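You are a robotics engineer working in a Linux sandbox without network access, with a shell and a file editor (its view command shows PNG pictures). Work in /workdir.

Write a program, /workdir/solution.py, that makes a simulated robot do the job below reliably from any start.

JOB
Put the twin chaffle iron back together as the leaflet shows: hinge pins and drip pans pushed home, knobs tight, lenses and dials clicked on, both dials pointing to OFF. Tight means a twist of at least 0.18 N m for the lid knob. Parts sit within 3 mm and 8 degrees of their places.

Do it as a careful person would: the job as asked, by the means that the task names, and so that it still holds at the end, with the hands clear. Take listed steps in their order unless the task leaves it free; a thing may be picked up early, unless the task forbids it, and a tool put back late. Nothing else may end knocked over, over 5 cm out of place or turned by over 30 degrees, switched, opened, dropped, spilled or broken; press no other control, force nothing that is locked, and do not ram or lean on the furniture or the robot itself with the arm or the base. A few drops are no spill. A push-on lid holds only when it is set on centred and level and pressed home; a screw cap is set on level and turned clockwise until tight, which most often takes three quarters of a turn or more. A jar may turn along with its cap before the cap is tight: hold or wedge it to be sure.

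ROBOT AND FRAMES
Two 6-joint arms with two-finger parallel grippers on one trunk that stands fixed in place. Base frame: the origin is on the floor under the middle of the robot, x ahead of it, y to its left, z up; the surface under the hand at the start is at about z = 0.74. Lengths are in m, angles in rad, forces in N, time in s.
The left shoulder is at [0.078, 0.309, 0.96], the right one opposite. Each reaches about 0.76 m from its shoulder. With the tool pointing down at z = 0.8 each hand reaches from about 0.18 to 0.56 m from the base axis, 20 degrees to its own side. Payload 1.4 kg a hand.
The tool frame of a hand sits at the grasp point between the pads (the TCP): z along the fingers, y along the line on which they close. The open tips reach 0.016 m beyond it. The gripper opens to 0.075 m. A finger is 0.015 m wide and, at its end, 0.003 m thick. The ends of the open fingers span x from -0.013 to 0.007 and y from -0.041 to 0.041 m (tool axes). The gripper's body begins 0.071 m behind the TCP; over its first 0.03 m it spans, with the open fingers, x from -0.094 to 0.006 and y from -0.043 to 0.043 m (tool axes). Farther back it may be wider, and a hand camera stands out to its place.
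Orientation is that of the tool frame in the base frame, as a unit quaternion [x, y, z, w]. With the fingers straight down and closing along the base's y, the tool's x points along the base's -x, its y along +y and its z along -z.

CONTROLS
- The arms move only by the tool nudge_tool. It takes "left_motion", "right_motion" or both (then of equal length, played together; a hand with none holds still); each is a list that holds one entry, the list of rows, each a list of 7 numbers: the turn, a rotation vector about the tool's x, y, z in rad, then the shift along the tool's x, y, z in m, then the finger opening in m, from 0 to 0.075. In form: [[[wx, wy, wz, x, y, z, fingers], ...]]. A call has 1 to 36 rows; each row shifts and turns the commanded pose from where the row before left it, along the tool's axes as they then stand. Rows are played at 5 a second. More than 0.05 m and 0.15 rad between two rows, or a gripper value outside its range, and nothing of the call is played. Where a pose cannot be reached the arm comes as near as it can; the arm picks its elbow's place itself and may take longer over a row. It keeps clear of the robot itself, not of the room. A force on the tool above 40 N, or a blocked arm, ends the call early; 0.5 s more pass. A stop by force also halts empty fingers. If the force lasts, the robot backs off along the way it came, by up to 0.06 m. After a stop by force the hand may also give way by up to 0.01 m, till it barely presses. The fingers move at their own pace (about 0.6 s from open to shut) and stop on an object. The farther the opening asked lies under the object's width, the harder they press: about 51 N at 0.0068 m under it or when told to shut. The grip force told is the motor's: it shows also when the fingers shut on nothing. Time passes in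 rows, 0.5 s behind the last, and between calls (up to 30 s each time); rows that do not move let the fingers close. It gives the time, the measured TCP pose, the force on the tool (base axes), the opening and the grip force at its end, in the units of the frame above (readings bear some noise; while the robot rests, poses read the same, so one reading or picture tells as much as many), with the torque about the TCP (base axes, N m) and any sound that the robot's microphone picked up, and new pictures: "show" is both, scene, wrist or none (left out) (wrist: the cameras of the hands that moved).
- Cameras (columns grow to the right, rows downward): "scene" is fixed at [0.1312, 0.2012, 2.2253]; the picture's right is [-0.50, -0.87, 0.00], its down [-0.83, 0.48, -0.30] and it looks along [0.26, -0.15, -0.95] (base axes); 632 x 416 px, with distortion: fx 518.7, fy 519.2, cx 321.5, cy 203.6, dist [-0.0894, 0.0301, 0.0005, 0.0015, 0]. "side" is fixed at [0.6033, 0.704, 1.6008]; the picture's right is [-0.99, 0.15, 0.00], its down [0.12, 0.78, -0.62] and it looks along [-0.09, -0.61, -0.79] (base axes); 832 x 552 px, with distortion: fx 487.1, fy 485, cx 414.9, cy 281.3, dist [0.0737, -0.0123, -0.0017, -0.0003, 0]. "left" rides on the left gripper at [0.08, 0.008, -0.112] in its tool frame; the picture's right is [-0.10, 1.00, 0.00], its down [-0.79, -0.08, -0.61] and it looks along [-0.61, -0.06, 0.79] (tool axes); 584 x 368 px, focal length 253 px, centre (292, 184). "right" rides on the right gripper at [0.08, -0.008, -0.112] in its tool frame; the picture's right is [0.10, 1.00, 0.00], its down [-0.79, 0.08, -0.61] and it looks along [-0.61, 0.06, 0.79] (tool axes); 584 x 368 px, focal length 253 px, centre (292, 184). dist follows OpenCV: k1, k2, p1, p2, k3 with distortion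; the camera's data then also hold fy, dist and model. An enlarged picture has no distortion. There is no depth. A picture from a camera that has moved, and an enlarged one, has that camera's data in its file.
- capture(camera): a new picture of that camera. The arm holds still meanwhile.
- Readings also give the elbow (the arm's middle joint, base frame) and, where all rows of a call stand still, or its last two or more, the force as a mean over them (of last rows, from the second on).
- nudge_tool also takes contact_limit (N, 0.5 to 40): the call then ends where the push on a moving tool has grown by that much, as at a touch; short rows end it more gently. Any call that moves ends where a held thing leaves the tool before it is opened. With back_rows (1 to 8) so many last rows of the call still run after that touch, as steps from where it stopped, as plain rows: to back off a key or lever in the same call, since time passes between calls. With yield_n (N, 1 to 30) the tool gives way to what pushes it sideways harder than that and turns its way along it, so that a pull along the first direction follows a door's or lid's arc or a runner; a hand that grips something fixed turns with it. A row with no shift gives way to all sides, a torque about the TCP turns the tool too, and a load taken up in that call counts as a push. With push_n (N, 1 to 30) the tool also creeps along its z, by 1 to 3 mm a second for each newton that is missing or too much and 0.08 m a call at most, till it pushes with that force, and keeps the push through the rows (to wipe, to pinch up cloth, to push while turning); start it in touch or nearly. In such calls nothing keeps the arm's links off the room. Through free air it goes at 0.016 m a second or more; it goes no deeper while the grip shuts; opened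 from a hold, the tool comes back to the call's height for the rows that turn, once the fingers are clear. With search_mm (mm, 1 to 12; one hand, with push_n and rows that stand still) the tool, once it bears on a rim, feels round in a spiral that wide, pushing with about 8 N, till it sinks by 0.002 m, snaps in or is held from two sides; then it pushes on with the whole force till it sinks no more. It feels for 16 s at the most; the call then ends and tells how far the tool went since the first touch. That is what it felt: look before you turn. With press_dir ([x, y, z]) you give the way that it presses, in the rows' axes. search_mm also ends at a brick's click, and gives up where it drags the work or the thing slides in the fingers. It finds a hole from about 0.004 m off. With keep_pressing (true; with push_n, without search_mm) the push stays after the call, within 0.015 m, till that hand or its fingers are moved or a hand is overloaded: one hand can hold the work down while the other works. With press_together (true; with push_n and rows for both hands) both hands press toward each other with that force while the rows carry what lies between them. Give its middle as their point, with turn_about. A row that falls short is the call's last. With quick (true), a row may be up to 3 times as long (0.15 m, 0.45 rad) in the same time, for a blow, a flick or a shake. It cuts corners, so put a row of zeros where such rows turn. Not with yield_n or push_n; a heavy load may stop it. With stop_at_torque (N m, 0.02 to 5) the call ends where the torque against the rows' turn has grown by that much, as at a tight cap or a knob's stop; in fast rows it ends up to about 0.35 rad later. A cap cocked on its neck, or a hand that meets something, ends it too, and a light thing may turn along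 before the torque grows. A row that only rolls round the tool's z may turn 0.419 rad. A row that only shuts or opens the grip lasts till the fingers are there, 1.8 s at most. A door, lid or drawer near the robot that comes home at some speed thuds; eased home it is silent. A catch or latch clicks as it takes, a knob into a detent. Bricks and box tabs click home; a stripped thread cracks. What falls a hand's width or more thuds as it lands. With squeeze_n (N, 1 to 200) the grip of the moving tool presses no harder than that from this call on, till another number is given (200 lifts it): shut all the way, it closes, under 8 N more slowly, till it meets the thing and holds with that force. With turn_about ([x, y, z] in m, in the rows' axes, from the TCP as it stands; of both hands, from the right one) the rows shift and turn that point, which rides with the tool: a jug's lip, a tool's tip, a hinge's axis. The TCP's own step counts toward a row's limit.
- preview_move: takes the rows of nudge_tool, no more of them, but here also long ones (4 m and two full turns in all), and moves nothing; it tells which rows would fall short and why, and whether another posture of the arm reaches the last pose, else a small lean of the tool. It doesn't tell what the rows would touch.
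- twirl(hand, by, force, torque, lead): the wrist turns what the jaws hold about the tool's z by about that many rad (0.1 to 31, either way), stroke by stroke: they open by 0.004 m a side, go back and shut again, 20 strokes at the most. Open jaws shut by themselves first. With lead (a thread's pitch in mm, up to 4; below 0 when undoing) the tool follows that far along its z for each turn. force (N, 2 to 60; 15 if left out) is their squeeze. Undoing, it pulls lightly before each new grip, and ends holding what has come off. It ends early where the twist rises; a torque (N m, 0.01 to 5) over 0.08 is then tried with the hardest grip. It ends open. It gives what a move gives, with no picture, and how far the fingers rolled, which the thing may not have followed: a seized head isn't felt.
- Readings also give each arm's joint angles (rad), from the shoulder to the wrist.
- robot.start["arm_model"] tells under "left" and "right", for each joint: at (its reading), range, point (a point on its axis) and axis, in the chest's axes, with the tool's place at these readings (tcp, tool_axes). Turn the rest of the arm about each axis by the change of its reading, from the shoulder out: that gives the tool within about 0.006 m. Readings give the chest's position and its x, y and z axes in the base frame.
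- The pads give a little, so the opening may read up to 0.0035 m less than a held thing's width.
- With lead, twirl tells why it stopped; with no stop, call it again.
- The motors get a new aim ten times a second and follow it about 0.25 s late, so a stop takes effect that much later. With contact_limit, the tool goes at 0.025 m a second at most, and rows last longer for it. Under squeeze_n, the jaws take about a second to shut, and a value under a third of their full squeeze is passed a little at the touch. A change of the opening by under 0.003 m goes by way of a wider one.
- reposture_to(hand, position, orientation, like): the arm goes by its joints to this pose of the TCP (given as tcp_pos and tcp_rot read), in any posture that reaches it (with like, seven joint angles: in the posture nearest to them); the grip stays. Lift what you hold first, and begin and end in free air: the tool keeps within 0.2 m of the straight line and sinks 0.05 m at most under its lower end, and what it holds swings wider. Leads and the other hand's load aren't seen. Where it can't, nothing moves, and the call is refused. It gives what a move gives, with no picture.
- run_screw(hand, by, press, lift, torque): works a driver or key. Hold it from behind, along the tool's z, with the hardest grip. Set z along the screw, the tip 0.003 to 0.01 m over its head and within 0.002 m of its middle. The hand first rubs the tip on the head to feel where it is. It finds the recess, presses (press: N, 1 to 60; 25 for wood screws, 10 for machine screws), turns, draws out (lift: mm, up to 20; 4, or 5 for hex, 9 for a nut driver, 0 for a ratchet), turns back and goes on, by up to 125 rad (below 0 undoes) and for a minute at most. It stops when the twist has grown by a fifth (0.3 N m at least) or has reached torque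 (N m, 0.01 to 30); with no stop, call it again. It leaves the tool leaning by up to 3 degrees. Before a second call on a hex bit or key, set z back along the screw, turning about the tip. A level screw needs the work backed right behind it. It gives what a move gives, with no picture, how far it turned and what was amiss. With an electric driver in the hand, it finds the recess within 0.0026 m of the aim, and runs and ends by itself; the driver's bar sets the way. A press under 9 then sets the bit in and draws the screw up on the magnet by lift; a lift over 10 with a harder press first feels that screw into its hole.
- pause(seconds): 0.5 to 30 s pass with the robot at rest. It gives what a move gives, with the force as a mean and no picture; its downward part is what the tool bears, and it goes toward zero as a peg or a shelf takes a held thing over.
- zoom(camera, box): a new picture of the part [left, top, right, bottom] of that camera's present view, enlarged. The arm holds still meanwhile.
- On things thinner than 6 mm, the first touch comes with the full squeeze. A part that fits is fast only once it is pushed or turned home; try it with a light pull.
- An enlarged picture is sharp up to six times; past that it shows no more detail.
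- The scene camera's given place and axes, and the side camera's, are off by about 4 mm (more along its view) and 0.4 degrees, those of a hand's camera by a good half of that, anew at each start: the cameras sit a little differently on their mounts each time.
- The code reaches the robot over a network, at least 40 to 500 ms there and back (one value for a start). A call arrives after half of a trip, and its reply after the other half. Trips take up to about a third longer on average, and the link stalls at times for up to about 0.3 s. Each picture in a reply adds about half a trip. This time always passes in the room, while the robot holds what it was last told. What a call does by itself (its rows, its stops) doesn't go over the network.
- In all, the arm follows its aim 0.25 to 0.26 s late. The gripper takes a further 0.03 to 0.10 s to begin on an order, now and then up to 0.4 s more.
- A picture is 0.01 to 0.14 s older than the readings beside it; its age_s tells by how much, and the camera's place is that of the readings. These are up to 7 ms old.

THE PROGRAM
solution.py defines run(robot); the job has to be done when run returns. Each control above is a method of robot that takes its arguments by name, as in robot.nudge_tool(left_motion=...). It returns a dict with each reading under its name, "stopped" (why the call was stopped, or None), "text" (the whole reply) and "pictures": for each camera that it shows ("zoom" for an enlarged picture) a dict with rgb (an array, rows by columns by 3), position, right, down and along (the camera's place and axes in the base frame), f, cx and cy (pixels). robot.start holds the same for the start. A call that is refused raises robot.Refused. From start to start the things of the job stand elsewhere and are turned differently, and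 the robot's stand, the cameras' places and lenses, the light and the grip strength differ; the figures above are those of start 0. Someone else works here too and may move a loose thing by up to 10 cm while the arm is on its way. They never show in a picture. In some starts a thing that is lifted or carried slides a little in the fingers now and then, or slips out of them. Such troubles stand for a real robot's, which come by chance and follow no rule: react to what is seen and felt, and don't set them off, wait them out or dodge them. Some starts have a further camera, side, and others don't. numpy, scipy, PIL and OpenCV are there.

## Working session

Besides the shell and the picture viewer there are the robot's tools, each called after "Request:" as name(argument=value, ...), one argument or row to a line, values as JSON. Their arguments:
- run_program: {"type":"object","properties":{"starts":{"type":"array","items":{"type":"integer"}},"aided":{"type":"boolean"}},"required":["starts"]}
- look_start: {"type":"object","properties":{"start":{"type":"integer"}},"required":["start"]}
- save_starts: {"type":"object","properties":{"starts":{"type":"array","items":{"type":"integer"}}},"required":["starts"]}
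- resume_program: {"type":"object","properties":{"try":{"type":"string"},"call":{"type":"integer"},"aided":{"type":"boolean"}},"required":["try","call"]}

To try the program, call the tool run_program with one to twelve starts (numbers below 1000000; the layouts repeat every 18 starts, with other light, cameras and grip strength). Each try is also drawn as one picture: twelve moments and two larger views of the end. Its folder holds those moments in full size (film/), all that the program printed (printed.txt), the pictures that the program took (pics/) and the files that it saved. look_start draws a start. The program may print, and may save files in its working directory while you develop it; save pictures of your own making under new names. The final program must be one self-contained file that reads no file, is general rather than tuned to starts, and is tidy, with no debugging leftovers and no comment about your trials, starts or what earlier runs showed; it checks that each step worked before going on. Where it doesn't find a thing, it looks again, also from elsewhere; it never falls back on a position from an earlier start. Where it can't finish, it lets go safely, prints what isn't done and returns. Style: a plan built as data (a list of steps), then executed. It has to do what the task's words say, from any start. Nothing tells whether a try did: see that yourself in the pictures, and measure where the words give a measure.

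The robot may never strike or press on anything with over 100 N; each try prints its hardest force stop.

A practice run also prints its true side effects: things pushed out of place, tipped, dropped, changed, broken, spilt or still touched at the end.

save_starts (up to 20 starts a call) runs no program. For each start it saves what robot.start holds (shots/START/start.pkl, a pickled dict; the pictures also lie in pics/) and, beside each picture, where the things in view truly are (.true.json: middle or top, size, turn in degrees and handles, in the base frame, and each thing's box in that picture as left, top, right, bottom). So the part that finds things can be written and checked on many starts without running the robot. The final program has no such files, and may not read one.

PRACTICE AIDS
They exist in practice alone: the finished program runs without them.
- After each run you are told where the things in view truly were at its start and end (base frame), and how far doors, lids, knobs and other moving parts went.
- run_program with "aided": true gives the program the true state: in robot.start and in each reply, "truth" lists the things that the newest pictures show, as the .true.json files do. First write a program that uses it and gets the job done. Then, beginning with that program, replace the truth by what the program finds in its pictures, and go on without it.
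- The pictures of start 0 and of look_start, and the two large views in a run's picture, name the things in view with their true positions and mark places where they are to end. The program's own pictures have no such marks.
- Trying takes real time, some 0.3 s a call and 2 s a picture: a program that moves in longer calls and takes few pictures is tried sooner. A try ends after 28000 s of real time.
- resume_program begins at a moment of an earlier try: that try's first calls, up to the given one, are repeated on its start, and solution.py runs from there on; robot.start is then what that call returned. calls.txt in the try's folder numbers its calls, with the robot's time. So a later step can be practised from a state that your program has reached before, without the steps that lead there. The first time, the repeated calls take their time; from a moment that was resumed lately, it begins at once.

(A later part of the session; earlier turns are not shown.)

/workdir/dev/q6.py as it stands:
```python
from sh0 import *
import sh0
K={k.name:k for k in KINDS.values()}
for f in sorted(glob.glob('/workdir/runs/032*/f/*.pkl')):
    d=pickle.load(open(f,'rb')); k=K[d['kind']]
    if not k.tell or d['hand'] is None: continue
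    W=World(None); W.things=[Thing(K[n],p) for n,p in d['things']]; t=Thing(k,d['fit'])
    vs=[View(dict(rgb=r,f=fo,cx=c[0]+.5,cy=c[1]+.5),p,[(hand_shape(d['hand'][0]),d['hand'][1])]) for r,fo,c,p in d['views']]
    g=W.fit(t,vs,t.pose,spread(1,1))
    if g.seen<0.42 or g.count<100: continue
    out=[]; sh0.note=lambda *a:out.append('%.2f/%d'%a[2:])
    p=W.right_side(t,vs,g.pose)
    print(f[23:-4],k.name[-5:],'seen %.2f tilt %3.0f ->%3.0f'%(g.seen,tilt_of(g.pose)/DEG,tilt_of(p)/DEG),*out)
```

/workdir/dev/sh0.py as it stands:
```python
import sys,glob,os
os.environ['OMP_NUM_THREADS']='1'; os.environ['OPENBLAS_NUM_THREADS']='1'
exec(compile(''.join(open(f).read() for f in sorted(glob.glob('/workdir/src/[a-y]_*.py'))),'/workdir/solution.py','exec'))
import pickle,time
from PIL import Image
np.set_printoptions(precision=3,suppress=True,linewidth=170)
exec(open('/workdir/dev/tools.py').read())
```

```bash
cd /workdir/dev; python3 q6.py | paste - - | cut -c1-170
```

```text
11/f/038 plate seen 0.69 tilt   0 ->  0 0.96/44 0.00/0	11/f/048 plate seen 0.79 tilt   0 ->  0 0.94/52 0.00/0
12/f/023 plate seen 0.54 tilt   0 ->  0 0.28/50 0.00/0	12/f/024 plate seen 0.49 tilt   3 ->  3 0.79/32 0.00/0
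12/f/025 plate seen 0.79 tilt  36 -> 36 0.93/14 0.00/0	12/f/057 plate seen 0.44 tilt   2 ->  2 0.46/52 0.00/0
12/f/074 plate seen 0.44 tilt  35 -> 35 0.57/46 0.00/0	12/f/109 plate seen 0.43 tilt   2 ->  2 0.51/52 0.00/0
12/f/144 plate seen 0.47 tilt   2 ->  2 0.58/48 0.00/0	12/f/173 plate seen 0.46 tilt   2 ->  2 0.49/46 0.00/0
12/f/214 plate seen 0.46 tilt   2 ->  2 0.48/52 0.00/0	12/f/244 plate seen 0.49 tilt   2 ->  2 0.51/46 0.00/0
13/f/055 plate seen 0.78 tilt  22 -> 22 0.96/59 0.00/0	13/f/078 plate seen 0.81 tilt  24 -> 24 0.97/58 0.00/0
13/f/225  knob seen 0.48 tilt 106 ->106 0.00/0 0.00/0	13/f/227  knob seen 0.67 tilt  34 ->146 0.00/0 0.98/21
13/f/255  knob seen 0.81 tilt   1 ->  1 0.00/0 0.00/0	13/f/280  knob seen 0.80 tilt   1 ->  1 0.00/0 0.11/62
13/f/318  knob seen 0.78 tilt   1 ->  1 0.00/0 0.00/0	13/f/352  knob seen 0.80 tilt   1 ->  1 0.00/0 0.06/62
13/f/376  knob seen 0.81 tilt   1 ->  1 0.00/0 0.07/62	14/f/040 plate seen 0.62 tilt   0 ->  0 0.93/54 0.00/0
14/f/062 plate seen 0.81 tilt   0 ->  0 0.94/56 0.00/0	14/f/193  knob seen 0.80 tilt  27 -> 27 0.00/0 0.04/62
14/f/281  dial seen 0.80 tilt   0 ->  0 0.00/0 0.00/0	15/f/126 plate seen 0.81 tilt  22 -> 22 0.97/62 0.00/0
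15/f/172 plate seen 0.70 tilt   4 ->  4 0.88/52 0.00/0	15/f/388  knob seen 0.95 tilt  52 ->128 0.00/0 0.97/32
15/f/439  knob seen 0.47 tilt  90 -> 90 0.97/32 0.00/0	15/f/490  lens seen 0.78 tilt   6 ->174 0.00/0 0.69/62
15/f/491  lens seen 0.82 tilt   2 ->178 0.00/0 0.77/62	15/f/525  lens seen 0.72 tilt   3 ->  3 0.00/0 0.00/0
15/f/555  lens seen 0.83 tilt   3 ->177 0.00/0 0.84/62	15/f/585  lens seen 0.70 tilt   4 ->176 0.00/0 0.82/62
15/f/615  lens seen 0.73 tilt   3 ->177 0.00/0 0.82/62	15/f/645  lens seen 0.76 tilt   4 ->176 0.00/0 0.72/62
15/f/661  lens seen 0.80 tilt   4 ->176 0.00/0 0.71/62	15/f/677  lens seen 0.45 tilt  90 -> 90 0.80/30 0.00/0
15/f/691  dial seen 0.77 tilt   0 ->  0 0.00/0 0.00/0	16/f/044 plate seen 0.77 tilt   0 ->  0 0.95/48 0.00/0
16/f/057 plate seen 0.76 tilt   0 ->  0 0.94/48 0.00/0	16/f/160  knob seen 0.73 tilt   1 ->  1 0.00/0 0.00/0
16/f/236  knob seen 0.71 tilt  37 -> 37 0.00/0 0.13/62	16/f/237  knob seen 0.61 tilt  35 -> 35 0.00/0 0.00/0
16/f/242  knob seen 0.61 tilt   2 ->178 0.00/0 0.84/62	16/f/264  knob seen 0.61 tilt   2 ->178 0.00/0 0.74/62
16/f/284  knob seen 0.70 tilt   2 ->178 0.00/0 0.78/62	16/f/312  knob seen 0.73 tilt   2 ->178 0.00/0 0.72/62
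16/f/332  knob seen 0.73 tilt   2 ->  2 0.00/0 0.00/0	16/f/364  knob seen 0.71 tilt   2 ->178 0.00/0 0.71/62
17/f/240  lens seen 0.82 tilt  85 -> 85 0.52/42 0.00/0	17/f/242  lens seen 0.82 tilt  85 -> 85 0.54/42 0.00/0
17/f/244  lens seen 0.83 tilt  86 -> 86 0.68/40 0.00/0	17/f/245  lens seen 0.78 tilt  86 -> 94 0.00/0 0.43/30
17/f/247  lens seen 0.83 tilt  85 -> 85 0.54/42 0.00/0	17/f/249  lens seen 0.81 tilt  85 -> 85 0.56/42 0.00/0
17/f/251  lens seen 0.82 tilt  86 -> 86 0.52/42 0.00/0	17/f/253  lens seen 0.81 tilt  86 -> 86 0.51/42 0.00/0
17/f/255  lens seen 0.84 tilt  85 -> 85 0.48/42 0.00/0	17/f/257  lens seen 0.82 tilt  85 -> 85 0.50/42 0.00/0
4/f/021  knob seen 0.81 tilt   0 ->  0 0.00/0 0.04/62	4/f/032 plate seen 0.60 tilt   0 ->  0 0.92/36 0.00/0
4/f/174  knob seen 0.72 tilt   1 ->  1 0.00/0 0.06/62	4/f/180  knob seen 0.73 tilt   0 ->  0 0.00/0 0.00/0
4/f/186  knob seen 0.75 tilt   1 ->  1 0.00/0 0.08/62	4/f/251  lens seen 0.82 tilt  92 -> 88 0.00/0 0.79/38
4/f/253  lens seen 0.81 tilt  93 -> 93 0.00/0 0.00/0	4/f/255  lens seen 0.87 tilt  86 -> 86 0.00/0 0.00/0
4/f/257  lens seen 0.84 tilt  93 -> 93 0.00/0 0.00/0	4/f/259  lens seen 0.85 tilt  93 -> 93 0.00/0 0.00/0
4/f/261  lens seen 0.83 tilt  93 -> 87 0.00/0 0.82/36	4/f/263  lens seen 0.89 tilt  86 -> 86 0.00/0 0.00/0
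4/f/265  lens seen 0.83 tilt  87 -> 87 0.93/36 0.00/0	4/f/267  lens seen 0.83 tilt  93 -> 87 0.00/0 0.72/40
```

```bash
cd /workdir && ls && wc -l src/*.py && cat dev/go.sh dev/m.sh dev/hooks.py dev/r1.py
```

```text
dev
pics
runs
shots
solution.py
src
start0
   222 src/a_geom.py
   143 src/b_shape_core.py
   205 src/c_fit.py
   107 src/d_map.py
   220 src/e_arm.py
   287 src/f_parts.py
    83 src/f_steps.py
    82 src/g_find.py
   247 src/h_world.py
   166 src/i_hand.py
   369 src/j_planner.py
   450 src/k_skills.py
   225 src/l_job.py
     7 src/z_run.py
  2813 total
#!/bin/bash
# go.sh 'json' [devfile]
cd /workdir; echo "$1" > dev/cfg.json; dev/m.sh hooks.py ${2:-r1.py}; python3 -c "import ast;ast.parse(open('solution.py').read())"
#!/bin/bash
cd /workdir; cat src/[a-y]_*.py > solution.py; for f in "$@"; do cat dev/$f >> solution.py; done


import pickle, time, os, sys, json
np.set_printoptions(precision=1, suppress=True, linewidth=200)
exec(open('/workdir/dev/tools.py').read())
LOG = open('log.txt', 'w')
CTX = {'n': 0, 'calls': 0, 't': 0, 'truth': None}
CFG = json.load(open('/workdir/dev/cfg.json'))
def log(*a):
    print(*a, file=LOG, flush=True)
def mmv(t):
    return np.r_[t[:3] * 1e3, t[3:] / DEG].round(1) if len(t) == 6 else (np.asarray(t) * 1e3).round(1)
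class Counted:
    def __init__(self, robot):
        self._r = robot; self.start = robot.start; self.Refused = robot.Refused
    def __getattr__(self, name):
        f = getattr(self._r, name)
        def call(**k):
            CTX['calls'] += 1
            r = f(**k); CTX['t'] = r.get('time', CTX['t'])
            if r.get('truth'): CTX['truth'] = r['truth']
            for l in r['text'].split('\n'):
                if not l.startswith(('left', 'right', 'time', 'chest', 'stops so', 'stopped')) and name in ('nudge_tool', 'pause'): log('   TEXT', l[:200])
            if 'reach' in r['text'] and name != 'preview_move': log('   REACH', [l[:400] for l in r['text'].split('\n') if 'reach' in l])
            return r
        return call
def note(what, *a):
    if what == 'TRACED':
        t = a[0]; W = CTX['job'].world; mid = 0.5 * (t.kind.shape.hull.min(0) + t.kind.shape.hull.max(0))
        log('  TRACED', t.kind.name, 'rel', ((apply(t.pose, mid) - W.base.pose[:3, 3]) * 1e3).round(0), 'tilt %.0f yaw %.0f' % (tilt_of(t.pose) / DEG, yaw_of(t.pose) / DEG), f't={CTX["t"]:.0f} cpu={time.process_time():.0f}')
    elif what == 'fall':
        thing, sightings, merit, agreed = a; CTX['n'] += 1; J = CTX['job']; os.makedirs('f', exist_ok=True); os.makedirs('o', exist_ok=True)
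        mid = 0.5 * (thing.kind.shape.hull.min(0) + thing.kind.shape.hull.max(0))
        log(f' fall #{CTX["n"]} {thing.kind.name} merit={merit:.2f} agreed={agreed} rel', ((apply(thing.pose, mid) - J.world.base.pose[:3, 3]) * 1e3).round(0), 'tilt %.0f' % (tilt_of(thing.pose) / DEG))
        views = sightings[-1][0]; v = views[0 if len(sightings) == 1 else 1]
        pickle.dump(dict(kind=thing.kind.name, fit=thing.pose, things=[(t.kind.name, t.pose) for t in J.world.things if t is not thing], views=[(v.rgb, v.focal, v.centre, v.pose) for v in views[:2]]), open(f'f/{CTX["n"]:03d}.pkl', 'wb'))
        cv2.imwrite(f'o/{CTX["n"]:03d}.jpg', np.hstack([overlay(v, [(thing.kind.shape, thing.pose)], others=J.world.solids(thing)) for v in views[:2]])[..., ::-1], [1, 92])
        if len(sightings) == 1 and CTX['robot'].start.get('truth'):
            CTX['robot'].capture(camera='scene'); b = [t for t in CTX['truth'] if 'base' in t['name']]
            for t in CTX['truth']:
                if b and KINDS.get(t['name']) is thing.kind: log('    true', t['name'], ((np.array(t['centre']) - np.r_[b[0]['centre'][:2], TABLE]) * 1e3).round(0), 'tilt', t['tilt'], 'yaw', t['yaw'])
    elif a and isinstance(a[0], Thing):
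        thing, views, fit, shows = a; CTX['n'] += 1
        sd = np.sqrt(np.diag(fit.cover))
        (CFG.get('fits', 1) or fit.seen < 0.4 or what in ('seated', 'fall')) and log(f' {what} #{CTX["n"]} {thing.kind.name} seen={fit.seen:.2f} n={fit.count} shows={shows if shows is None else round(float(shows),2)} d', mmv(twist_between(thing.pose, fit.pose)), 'sd', mmv(sd)[:3])
        if CFG.get('pics') and (CFG['pics'] > 1 or what in ('seated', 'fall') or fit.seen < 0.5):
            os.makedirs('o', exist_ok=True); J = CTX['job']
            h = min(J.hands, key=lambda h: np.linalg.norm(h.pose[:3, 3] - views[0].pose[:3, 3]))
            others = [h.solid] + J.world.solids(thing)
            cv2.imwrite(f'o/{CTX["n"]:03d}.jpg', np.hstack([overlay(v, [(thing.kind.shape, fit.pose)], others=others) for v in views])[..., ::-1], [1, 92])
    elif what == 'move':
        st, m = a
        log(f'MOVE t={CTX["t"]:.0f} {st}', m and (m.hand.name, round(float(m.cost), 1), m.thing.pose[:2, 3].round(3).tolist(), 'DRAG' if m.dragged else 'grip', int(m.grip), 'tilt', round(math.degrees(math.acos(-(m.grips or m.thing.kind.grips).poses[m.grip][2, 2]))), m.stopover is not None and (m.stopover[:2, 3].round(2).tolist(), round(tilt_of(m.stopover) / DEG))))
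    elif what == 'survey':
        log('  survey', ' '.join('%s(%.0f,%.0f)' % (n.split()[-1], p[0] * 1e3, p[1] * 1e3) for n, p in a[0]))
        if CTX['robot'].start.get('truth'):
            CTX['robot'].capture(camera='scene')
            P = np.array([apply(t.pose, 0.5 * (t.kind.shape.hull.min(0) + t.kind.shape.hull.max(0))) for t in CTX['job'].world.things])
            b = [t for t in CTX['truth'] if 'base' in t['name']]
            if b: P[:, :2] += b[0]['centre'][:2] - P[0, :2]
            for t in CTX['truth']:
                if np.linalg.norm(P - t['centre'], axis=1).min() > 0.012 or (t['tilt'] > 4 and 'pin' not in t['name']): log('  TRUTH-ODD', t['name'], t['centre'], 'yaw', t['yaw'], 'tilt', t['tilt'])
    elif what == 'truth':
        truth(*a)
    elif what == 'text':
        if CFG.get('text'): log(a[0])
    else:
        what == 'SETBACK' and not isinstance(a[1], Setback) and log(__import__('traceback').format_exc())
        log(' ', what, *[mmv(x) if isinstance(x, np.ndarray) else round(float(x), 2) if isinstance(x, float) else x for x in a], *([f't={CTX["t"]:.0f} call={CTX["calls"]}'] if what.isupper() else []))
def truth(camera='scene', only=''):
    if not CTX['robot'].start.get('truth'): return
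    CTX['robot'].capture(camera=camera); out = []
    b = [t for t in CTX['truth'] if 'base' in t['name']]
    if not b: return log('  TRUTH no base')
    B = CTX['job'].world.base.pose.copy(); B[:2, 3] = b[0]['centre'][:2]
    for t in CTX['truth']:
        c = apply(inverse(B), t['centre']) * 1e3
        if abs(c[0]) < 160 and abs(c[1]) < 140 and 'base' not in t['name'] and re.search(only, t['name']):
            out.append('%s(%.0f,%.0f,%.0f|%s)' % (t['name'].replace('waffle ', '').replace('iron ', ''), *c, '%.0f,%.0f' % (wrap(t['yaw'] * DEG - yaw_of(B)) / DEG, t['tilt'])))
    log('  TRUTH', b[0]['centre'][:2], *out)
import re
_look = Hand.look
def look(self):
    before = self.pose; v = _look(self)
    if CFG.get('v', 0) or not v.located: log(f'    look {self.name} located={v.located} innov', mmv(twist_between(before, self.pose)))
    return v
Hand.look = look
_follow = Arm.follow
def follow(self, poses, wrench=None, *a, **k):
    try:
        return _follow(self, poses, wrench, *a, **k)
    finally:
        r = self.reply
        if CFG.get('v', 0) or r['stopped']: log(f'    {"press" if wrench is not None else "follow"} {self.name[0]} t={r["time"]:.0f} n={len(poses)} err', mmv(twist_between(poses[-1], self.pose)), 'lag', ((self.aim - self.joints) * 1e3).round(0), 'F', np.array(r[self.name + '_wrist_force']).round(0), 'w=%.1f' % (self.width * 1e3), r['stopped'] or '')
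Arm.follow = follow
_travel = Hand.travel
RNG = np.random.default_rng(int.from_bytes(os.getcwd().encode(), 'little') % 100003)
def travel(self, goal, *a, **k):
    if self.load and CTX.get('drops', 0) > 0 and apart(goal, self.pose) > 0.12:
        CTX['drops'] -= 1
        def cut(poses, opening=None):
            del self.follow
            n = int(np.clip(len(poses) * RNG.uniform(0.4, 0.95), 2, len(poses) - 3))
            self.follow(poses[:n]); self.follow(poses[n:n + 3], opening=self.width + 0.012)
            log('  DROPPED', self.load.kind.name, 'rel', ((self.load.pose - self.world.base.pose)[:3, 3] * 1e3).round(0))
            raise Setback('dropped on purpose')
        self.follow = cut
    try:
        return _travel(self, goal, *a, **k)
    finally:
        self.__dict__.pop('follow', None)
Hand.travel = travel
def _named():
    d = {k: v for k, v in globals().items() if isinstance(v, Kind) or (isinstance(v, type) and v.__module__ == Kind.__module__)}
    d.update({f'step{i}': s for i, s in enumerate(PLAN)}); d['robot'] = CTX['robot']
    return d
def save_state(job, name):
    ids = {id(v): k for k, v in _named().items()}
    class P(pickle.Pickler):
        def persistent_id(self, o): return ids.get(id(o))
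    m = job.world.map; job.world.map = None
    if not os.path.exists('map.pkl'):
        with open('map.pkl', 'wb') as f: P(f).dump(m)
    for h in job.hands: h.reply = {k: v for k, v in h.reply.items() if k != 'pictures'}
    with open(f'{name}.pkl', 'wb') as f: P(f).dump((job, CTX['calls']))
    job.world.map = m
    log(f'STATE {name} call={CTX["calls"]} t={CTX["t"]:.0f} cpu={time.process_time():.0f}')
def load_state(path):
    d = _named()
    class U(pickle.Unpickler):
        def persistent_load(self, k): return d[k]
    job, CTX['calls'] = U(open(path, 'rb')).load()
    job.world.map = U(open(os.path.join(os.path.dirname(path), 'map.pkl'), 'rb')).load()
    return job
def run(robot):
    CTX['robot'] = robot = Counted(robot)
    if CFG.get('resume'):
        job = CTX['job'] = load_state('/workdir/runs/%s/s%d.pkl' % tuple(CFG['resume'])); first = CFG['resume'][1]
    else:
        job = CTX['job'] = Job(robot); first = 0
    Job.TRIES = CFG.get('tries', Job.TRIES)
    for i in CFG.get('steps') or range(first, CFG.get('last', len(SCHEDULE))):
        if i: save_state(job, f's{i}')
        CTX['drops'] = int(i not in (0, 3) and RNG.random() < CFG.get('drop', 0))
        if not job.execute(SCHEDULE[i]):
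            log('GAVEUP', SCHEDULE[i].name); print('GAVEUP', SCHEDULE[i].name); break
    save_state(job, f's{i+1}')
    CTX['drops'] = 0
    if not CFG.get('stay'): job.leave(); truth()
    import resource
    log('END t=%.0f cpu=%.0f mem=%d' % (CTX['t'], time.process_time(), resource.getrusage(0).ru_maxrss / 1e3))
```

```bash
cd /workdir && cat src/h_world.py
```

```text
# ---------------------------------------------------------------- what lies where

@dataclass(eq=False)
class Thing:
    """The base or a part. Once it has a step, it is on the base and moves with it; it is fast when the step's finish is made."""
    kind: Kind
    pose: np.ndarray
    step: object = None
    fast: bool = False
    checked: bool = False
    faults: int = 0

    @property
    def solid(self):
        return self.kind.shape, self.pose

    @property
    def askew(self):
        """Whether it lies in any other way than upright on the table."""
        return not np.allclose(self.pose, level(self.pose))

    @property
    def surround(self):
        return apply(self.pose, 1.3 * self.kind.shape.hull)


def level(pose, height=TABLE):
    return flat_pose(pose[0, 3], pose[1, 3], height, yaw_of(pose))


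def zoom_box(view, pixels, most):
    """The least box of the picture's own shape that holds the pixels, enlarging by so much at most."""
    half = view.size / 2 * np.clip((np.ptp(pixels, axis=0) / view.size).max(), 1 / most, 1)
    middle = np.clip((pixels.min(0) + pixels.max(0)) / 2, half, view.size - half)
    return [int(round(v)) for v in (*(middle - half), *(middle + half))]


TELL = 0.15


class World:
    """The table and the things on it, as the scene camera and the hands have seen them."""
    SOUGHT = (TEAL, YELLOW, LOWER, UPPER, RING, PAN, KNOB, DIAL, LENS, PIN)

    def __init__(self, robot):
        self.robot, self.things, self.fixed, self.tumbled = robot, [], [], set()
        self.base = self.eye = self.map = self.top = self.wide = self.table_colour = None
        self.random = np.random.default_rng(0)

    def solids(self, *but):
        return self.fixed + [thing.solid for thing in self.things if thing not in but]

    def loose(self, kind=None):
        return [thing for thing in self.things if thing.step is None and thing is not self.base and kind in (None, thing.kind)]

    def within(self, zone):
        """The loose things that are in this solid or next to it."""
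        shape, pose = zone
        return [thing for thing in self.loose() if shape.distance(apply(inverse(pose) @ thing.pose, thing.kind.shape.hull)).min() < 0.014]

    def part(self, step):
        return next((thing for thing in self.things if thing.step is step), None)

    def riders(self, thing):
        """The pin and the knob that hold a lid."""
        return [other for other in self.things if other.step and thing.step and other.step.on is thing.step]

    def drift(self, step):
        """The shift, in the base's frame, of a knob's seat with the lid that it goes on."""
        if step.kind is not KNOB:
            return np.eye(4)
        return shift(*(inverse(self.base.pose) @ self.part(step.on).pose - step.on.seat)[:2, 3], 0)

    def move(self, thing, pose):
        """Moves a thing together with all that it carries."""
        change, thing.pose = pose @ inverse(thing.pose), pose
        for other in self.things:
            if other.step and thing is self.base:
                other.pose = change @ other.pose
        for rider in self.riders(thing):
            if rider.kind is KNOB:
                rider.pose = pose @ inverse(thing.step.seat) @ rider.step.seat

    @staticmethod
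    def clearances(points, solids, far):
        """How far each point is from the table and these solids, up to a bound."""
        gaps = np.minimum(points[:, 2] - TABLE, far)
        for shape, pose in solids:
            corners = apply(pose, shape.hull)
            near = np.flatnonzero(np.maximum(corners.min(0) - points, points - corners.max(0)).max(1) < gaps)
            gaps[near] = np.minimum(gaps[near], shape.distance(apply(inverse(pose), points[near])))
        return gaps

    def gaps(self, poses, balls, solids, far=0.03):
        """For each pose, the least gap between the balls that ride with it and the table or these solids."""
        radii = np.tile(balls[:, 3], len(poses))
        gaps = self.clearances(apply(poses, balls[:, :3]).reshape(-1, 3), solids, far + radii) - radii
        return gaps.reshape(len(poses), len(balls)).min(1, initial=far)

    def falls(self, thing, near, scatter, count=1000):
        """Poses in which a part may have come to rest; each lies as low as it can at some place near a given pose."""
        shape, cell, cells = thing.kind.shape, 3 * MM, (144, 144, 40)
        middle = shape.bulk.mean(0)
        corner = np.r_[apply(near, middle)[:2] - cell * cells[0] / 2, TABLE]
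        grid = corner + cell * mesh(*map(np.arange, cells))
        heights = (grid[:, 2] * (self.clearances(grid, self.solids(thing), cell) < cell / 2)).reshape(cells).max(2)
        places = apply(near, middle)[:2] + np.clip(scatter * self.random.standard_t(2, (count, 2)), -0.11, 0.11)
        yaws, rolls = yaw_of(near) + 0.3 * self.random.standard_t(2, count), np.zeros(count)
        if thing.kind not in (RING, PIN):
            yaws[::3], rolls[::3] = self.random.uniform(0, 2 * math.pi, len(yaws[::3])), math.pi
        if thing.kind in CANS:
            yaws, rolls = self.random.uniform(0, 2 * math.pi, count), self.random.choice((0, math.pi / 2), count)
        turns = turn(2, yaws) @ turn(0, rolls)
        lowest = flat_pose(*places.T, 2 * TABLE, 0)
        for about_x, about_y in mesh(*[np.array([0, 9, -9, 20, -20, 38, -38]) * DEG] * 2):
            poses = turn(0, about_x) @ turn(1, about_y) @ turns
            poses[:, :2, 3] = places
            points = apply(poses, np.vstack([shape.bulk, shape.hull]) - middle)
            x, y = np.moveaxis(np.round((points - corner) / cell).astype(int)[..., :2], -1, 0)
            poses[:, 2, 3] = (heights[x, y] - points[..., 2]).max(1)
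            lowest = np.where(poses[:, 2:3, 3:] < lowest[:, 2:3, 3:], poses, lowest)
        return lowest @ shift(-middle)

    def rests(self, thing, pose):
        """Near 1 if a part at this pose touches the table or other things without being inside them, else less."""
        gaps = self.clearances(apply(pose, np.vstack([thing.kind.shape.bulk, thing.kind.shape.hull])), self.solids(thing), 0.02)
        return math.exp(-5 * np.mean(gaps < -2.5 * MM) - max(gaps.min() - 3 * MM, 0) / 0.02)

    def right_side(self, thing, views, pose):
        """A part's pose, or that pose turned over if the part's tell bears this out better."""
        kind = thing.kind

        def evidence(pose):
            fit = fit_pose(views, kind.tell, pose, spread(0.7, 0.5), [(kind.shape, pose), *self.solids(thing)])
            note("tell", kind.name, fit.seen, fit.count)
            return (fit.seen - TELL) * (fit.count > 10)

        return max((pose, pose @ kind.flip), key=evidence) if kind.tell else pose

    def overview(self):
        """Enlarged scene pictures that cover the arms' reach at about 1 mm a pixel."""
        self.wide = wide = View(self.robot.capture(camera="scene")["pictures"]["scene"], self.eye)
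        places = mesh(np.arange(0.13, 0.9, 0.02), np.arange(-0.74, 0.75, 0.02), [TABLE])
        pixels, depth = wide.project(places[np.hypot(places[:, 0], np.abs(places[:, 1]) - 0.3) < 0.9])
        pixels, times = pixels[wide.inside(pixels)], np.clip(np.median(depth) / wide.focal / MM, 1, 6)
        size, boxes = 0.92 * wide.size / times, []
        rows = np.linspace(pixels[:, 1].min(), pixels[:, 1].max(), math.ceil(np.ptp(pixels[:, 1]) / size[1]) + 1)
        for top, bottom in zip(rows, rows[1:]):
            strip = pixels[(pixels[:, 1] >= top) & (pixels[:, 1] <= bottom), 0]
            columns = np.linspace(strip.min(), strip.max(), math.ceil(np.ptp(strip) / size[0]) + 1)
            boxes += [zoom_box(wide, np.array([[left, top], [right, bottom]]), times) for left, right in zip(columns, columns[1:])]
        return [View(self.robot.zoom(camera="scene", box=box)["pictures"]["zoom"], wide.pose) for box in boxes]

    def colours_on_table(self, view):
        """The colours of a view from above, with all ruled out but the table top; notes its outline and the leaflet."""
        middle = view.project(mesh(np.linspace(0.3, 0.7, 60), np.linspace(-0.45, 0.45, 120), [TABLE]))[0].astype(int)
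        self.table_colour = np.median(Colours.features(view.rgb[None, middle[:, 1], middle[:, 0]])[0], 0)
        colours = Colours(view, self.table_colour)
        self.top = colours.largest("table")
        if len(self.top) < 3:
            raise Setback("the table is not in view")
        colours.rule_out(255 - self.table_mask(view))
        paper = colours.largest("white")
        if len(paper) and np.ptp(paper[:, 1]) > 0.2:
            left, right = (paper[np.argmax(paper @ (-1, 0.5 * side))] for side in (1, -1))
            self.fixed = [(leaflet_shape(np.linalg.norm(left - right) / MM),
                           flat_pose(*(left + right) / 2, TABLE, math.atan2(right[0] - left[0], left[1] - right[1])))]
        colours.rule_out(view.covered(self.fixed, 4))
        return colours

    def table_mask(self, view):
        places = view.on_plane(mesh(*(np.arange(2, n, 4) for n in view.size)), TABLE)
        faces = ConvexHull(self.top).equations
        inside = ((places[:, :2] @ faces[:, :2].T + faces[:, 2]).max(1) < 0).reshape((view.size + 1) // 4).T
        return cv2.resize(inside.astype(np.uint8) * 255, tuple(view.size), interpolation=cv2.INTER_NEAREST)

    def find(self, kind, colours, others):
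        """The pose of the likeliest thing of this kind that stands on the table in a view, or None."""
        view = colours.view
        for _ in range(3):
            pose, score = colours.best_place(kind, TABLE)
            if score < 0.45:
                break
            cover = spread((3, 3, 0.1), (0.05, 0.05, 0.3 / max(kind.shape.radius, 0.05)))
            fits = [fit_pose([view], kind.shape, pose @ turn(2, flip), cover, others) for flip in (0, math.pi)[:1 + (kind is BASE)]]
            fit = max(fits, key=lambda fit: fit.seen)
            pose = pointing([view], fit.pose) if kind is DIAL else fit.pose
            colours.rule_out(view.covered([(kind.shape, fit.pose)], 3))
            if pose is not None and fit.seen * score > 0.2:
                return level(pose)
        return None

    def chart(self):
        """The first look: takes the scene camera's height from the base's size, finds the parts and maps the table."""
        views = self.overview()
        view = TableMap(views).view
        rough = self.find(BASE, self.colours_on_table(view), [])
        if rough is None:
            raise Setback("the base is not in view")
        seen = fit_pose(views, BASE.shape, rough, spread((4, 4, 8), (0.01, 0.01, 0.5))).pose
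        self.eye = shift(0, 0, TABLE - seen[2, 3]) @ views[0].pose
        for view in views:
            view.pose = self.eye
        self.map = TableMap(views)
        self.survey(self.map.view)
        view = self.map.view
        self.map.learn((self.table_mask(view) & ~view.covered(self.solids(), 3)).T > 0)

    def survey(self, view=None):
        """Finds the base and the parts that stand on the table anew; one that does not show is taken to be where it was."""
        view = view or TableMap(self.overview()).view
        colours = self.colours_on_table(view)
        pose = self.find(BASE, colours, [])
        if pose is None:
            raise Setback("the base is not in view")
        self.base = self.base or Thing(BASE, pose)
        unseen = [thing for thing in self.loose() if not thing.askew]
        self.things = [self.base, *(thing for thing in self.things[1:] if thing not in unseen)]
        self.move(self.base, pose)
        colours.rule_out(view.covered(self.solids(), 3))
        for kind in self.SOUGHT:
            for _ in range(self.missing(kind)):
                pose = self.find(kind, colours, self.solids())
                if pose is not None:
                    alike = sorted((thing for thing in unseen if thing.kind is kind), key=lambda thing: apart(thing.pose, pose))
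                    self.things.append(Thing(kind, pose))
                    unseen = [thing for thing in unseen if thing not in alike[:1]]
        self.things += unseen

    def missing(self, kind):
        return sum(step.kind is kind for step in PLAN) - sum(thing.kind is kind for thing in self.things)

    def close_views(self, points):
        """Enlarged scene pictures of the base and of these points."""
        boxes = [zoom_box(self.wide, self.wide.project(shown)[0], 6) for shown in (self.base.surround, points)]
        return [View(self.robot.zoom(camera="scene", box=box)["pictures"]["zoom"], self.eye) for box in boxes]

    def see(self, thing, views, shift_mm, turn_deg):
        return self.fit(thing, views, thing.pose, spread(shift_mm, turn_deg))

    def fit(self, thing, views, prior, cover):
        fit = fit_pose(views, thing.kind.shape, prior, cover, self.solids(thing))
        turned = pointing(views, fit.pose) if thing.kind is DIAL else None
        fit.pose = fit.pose if turned is None else turned
        return fit
```

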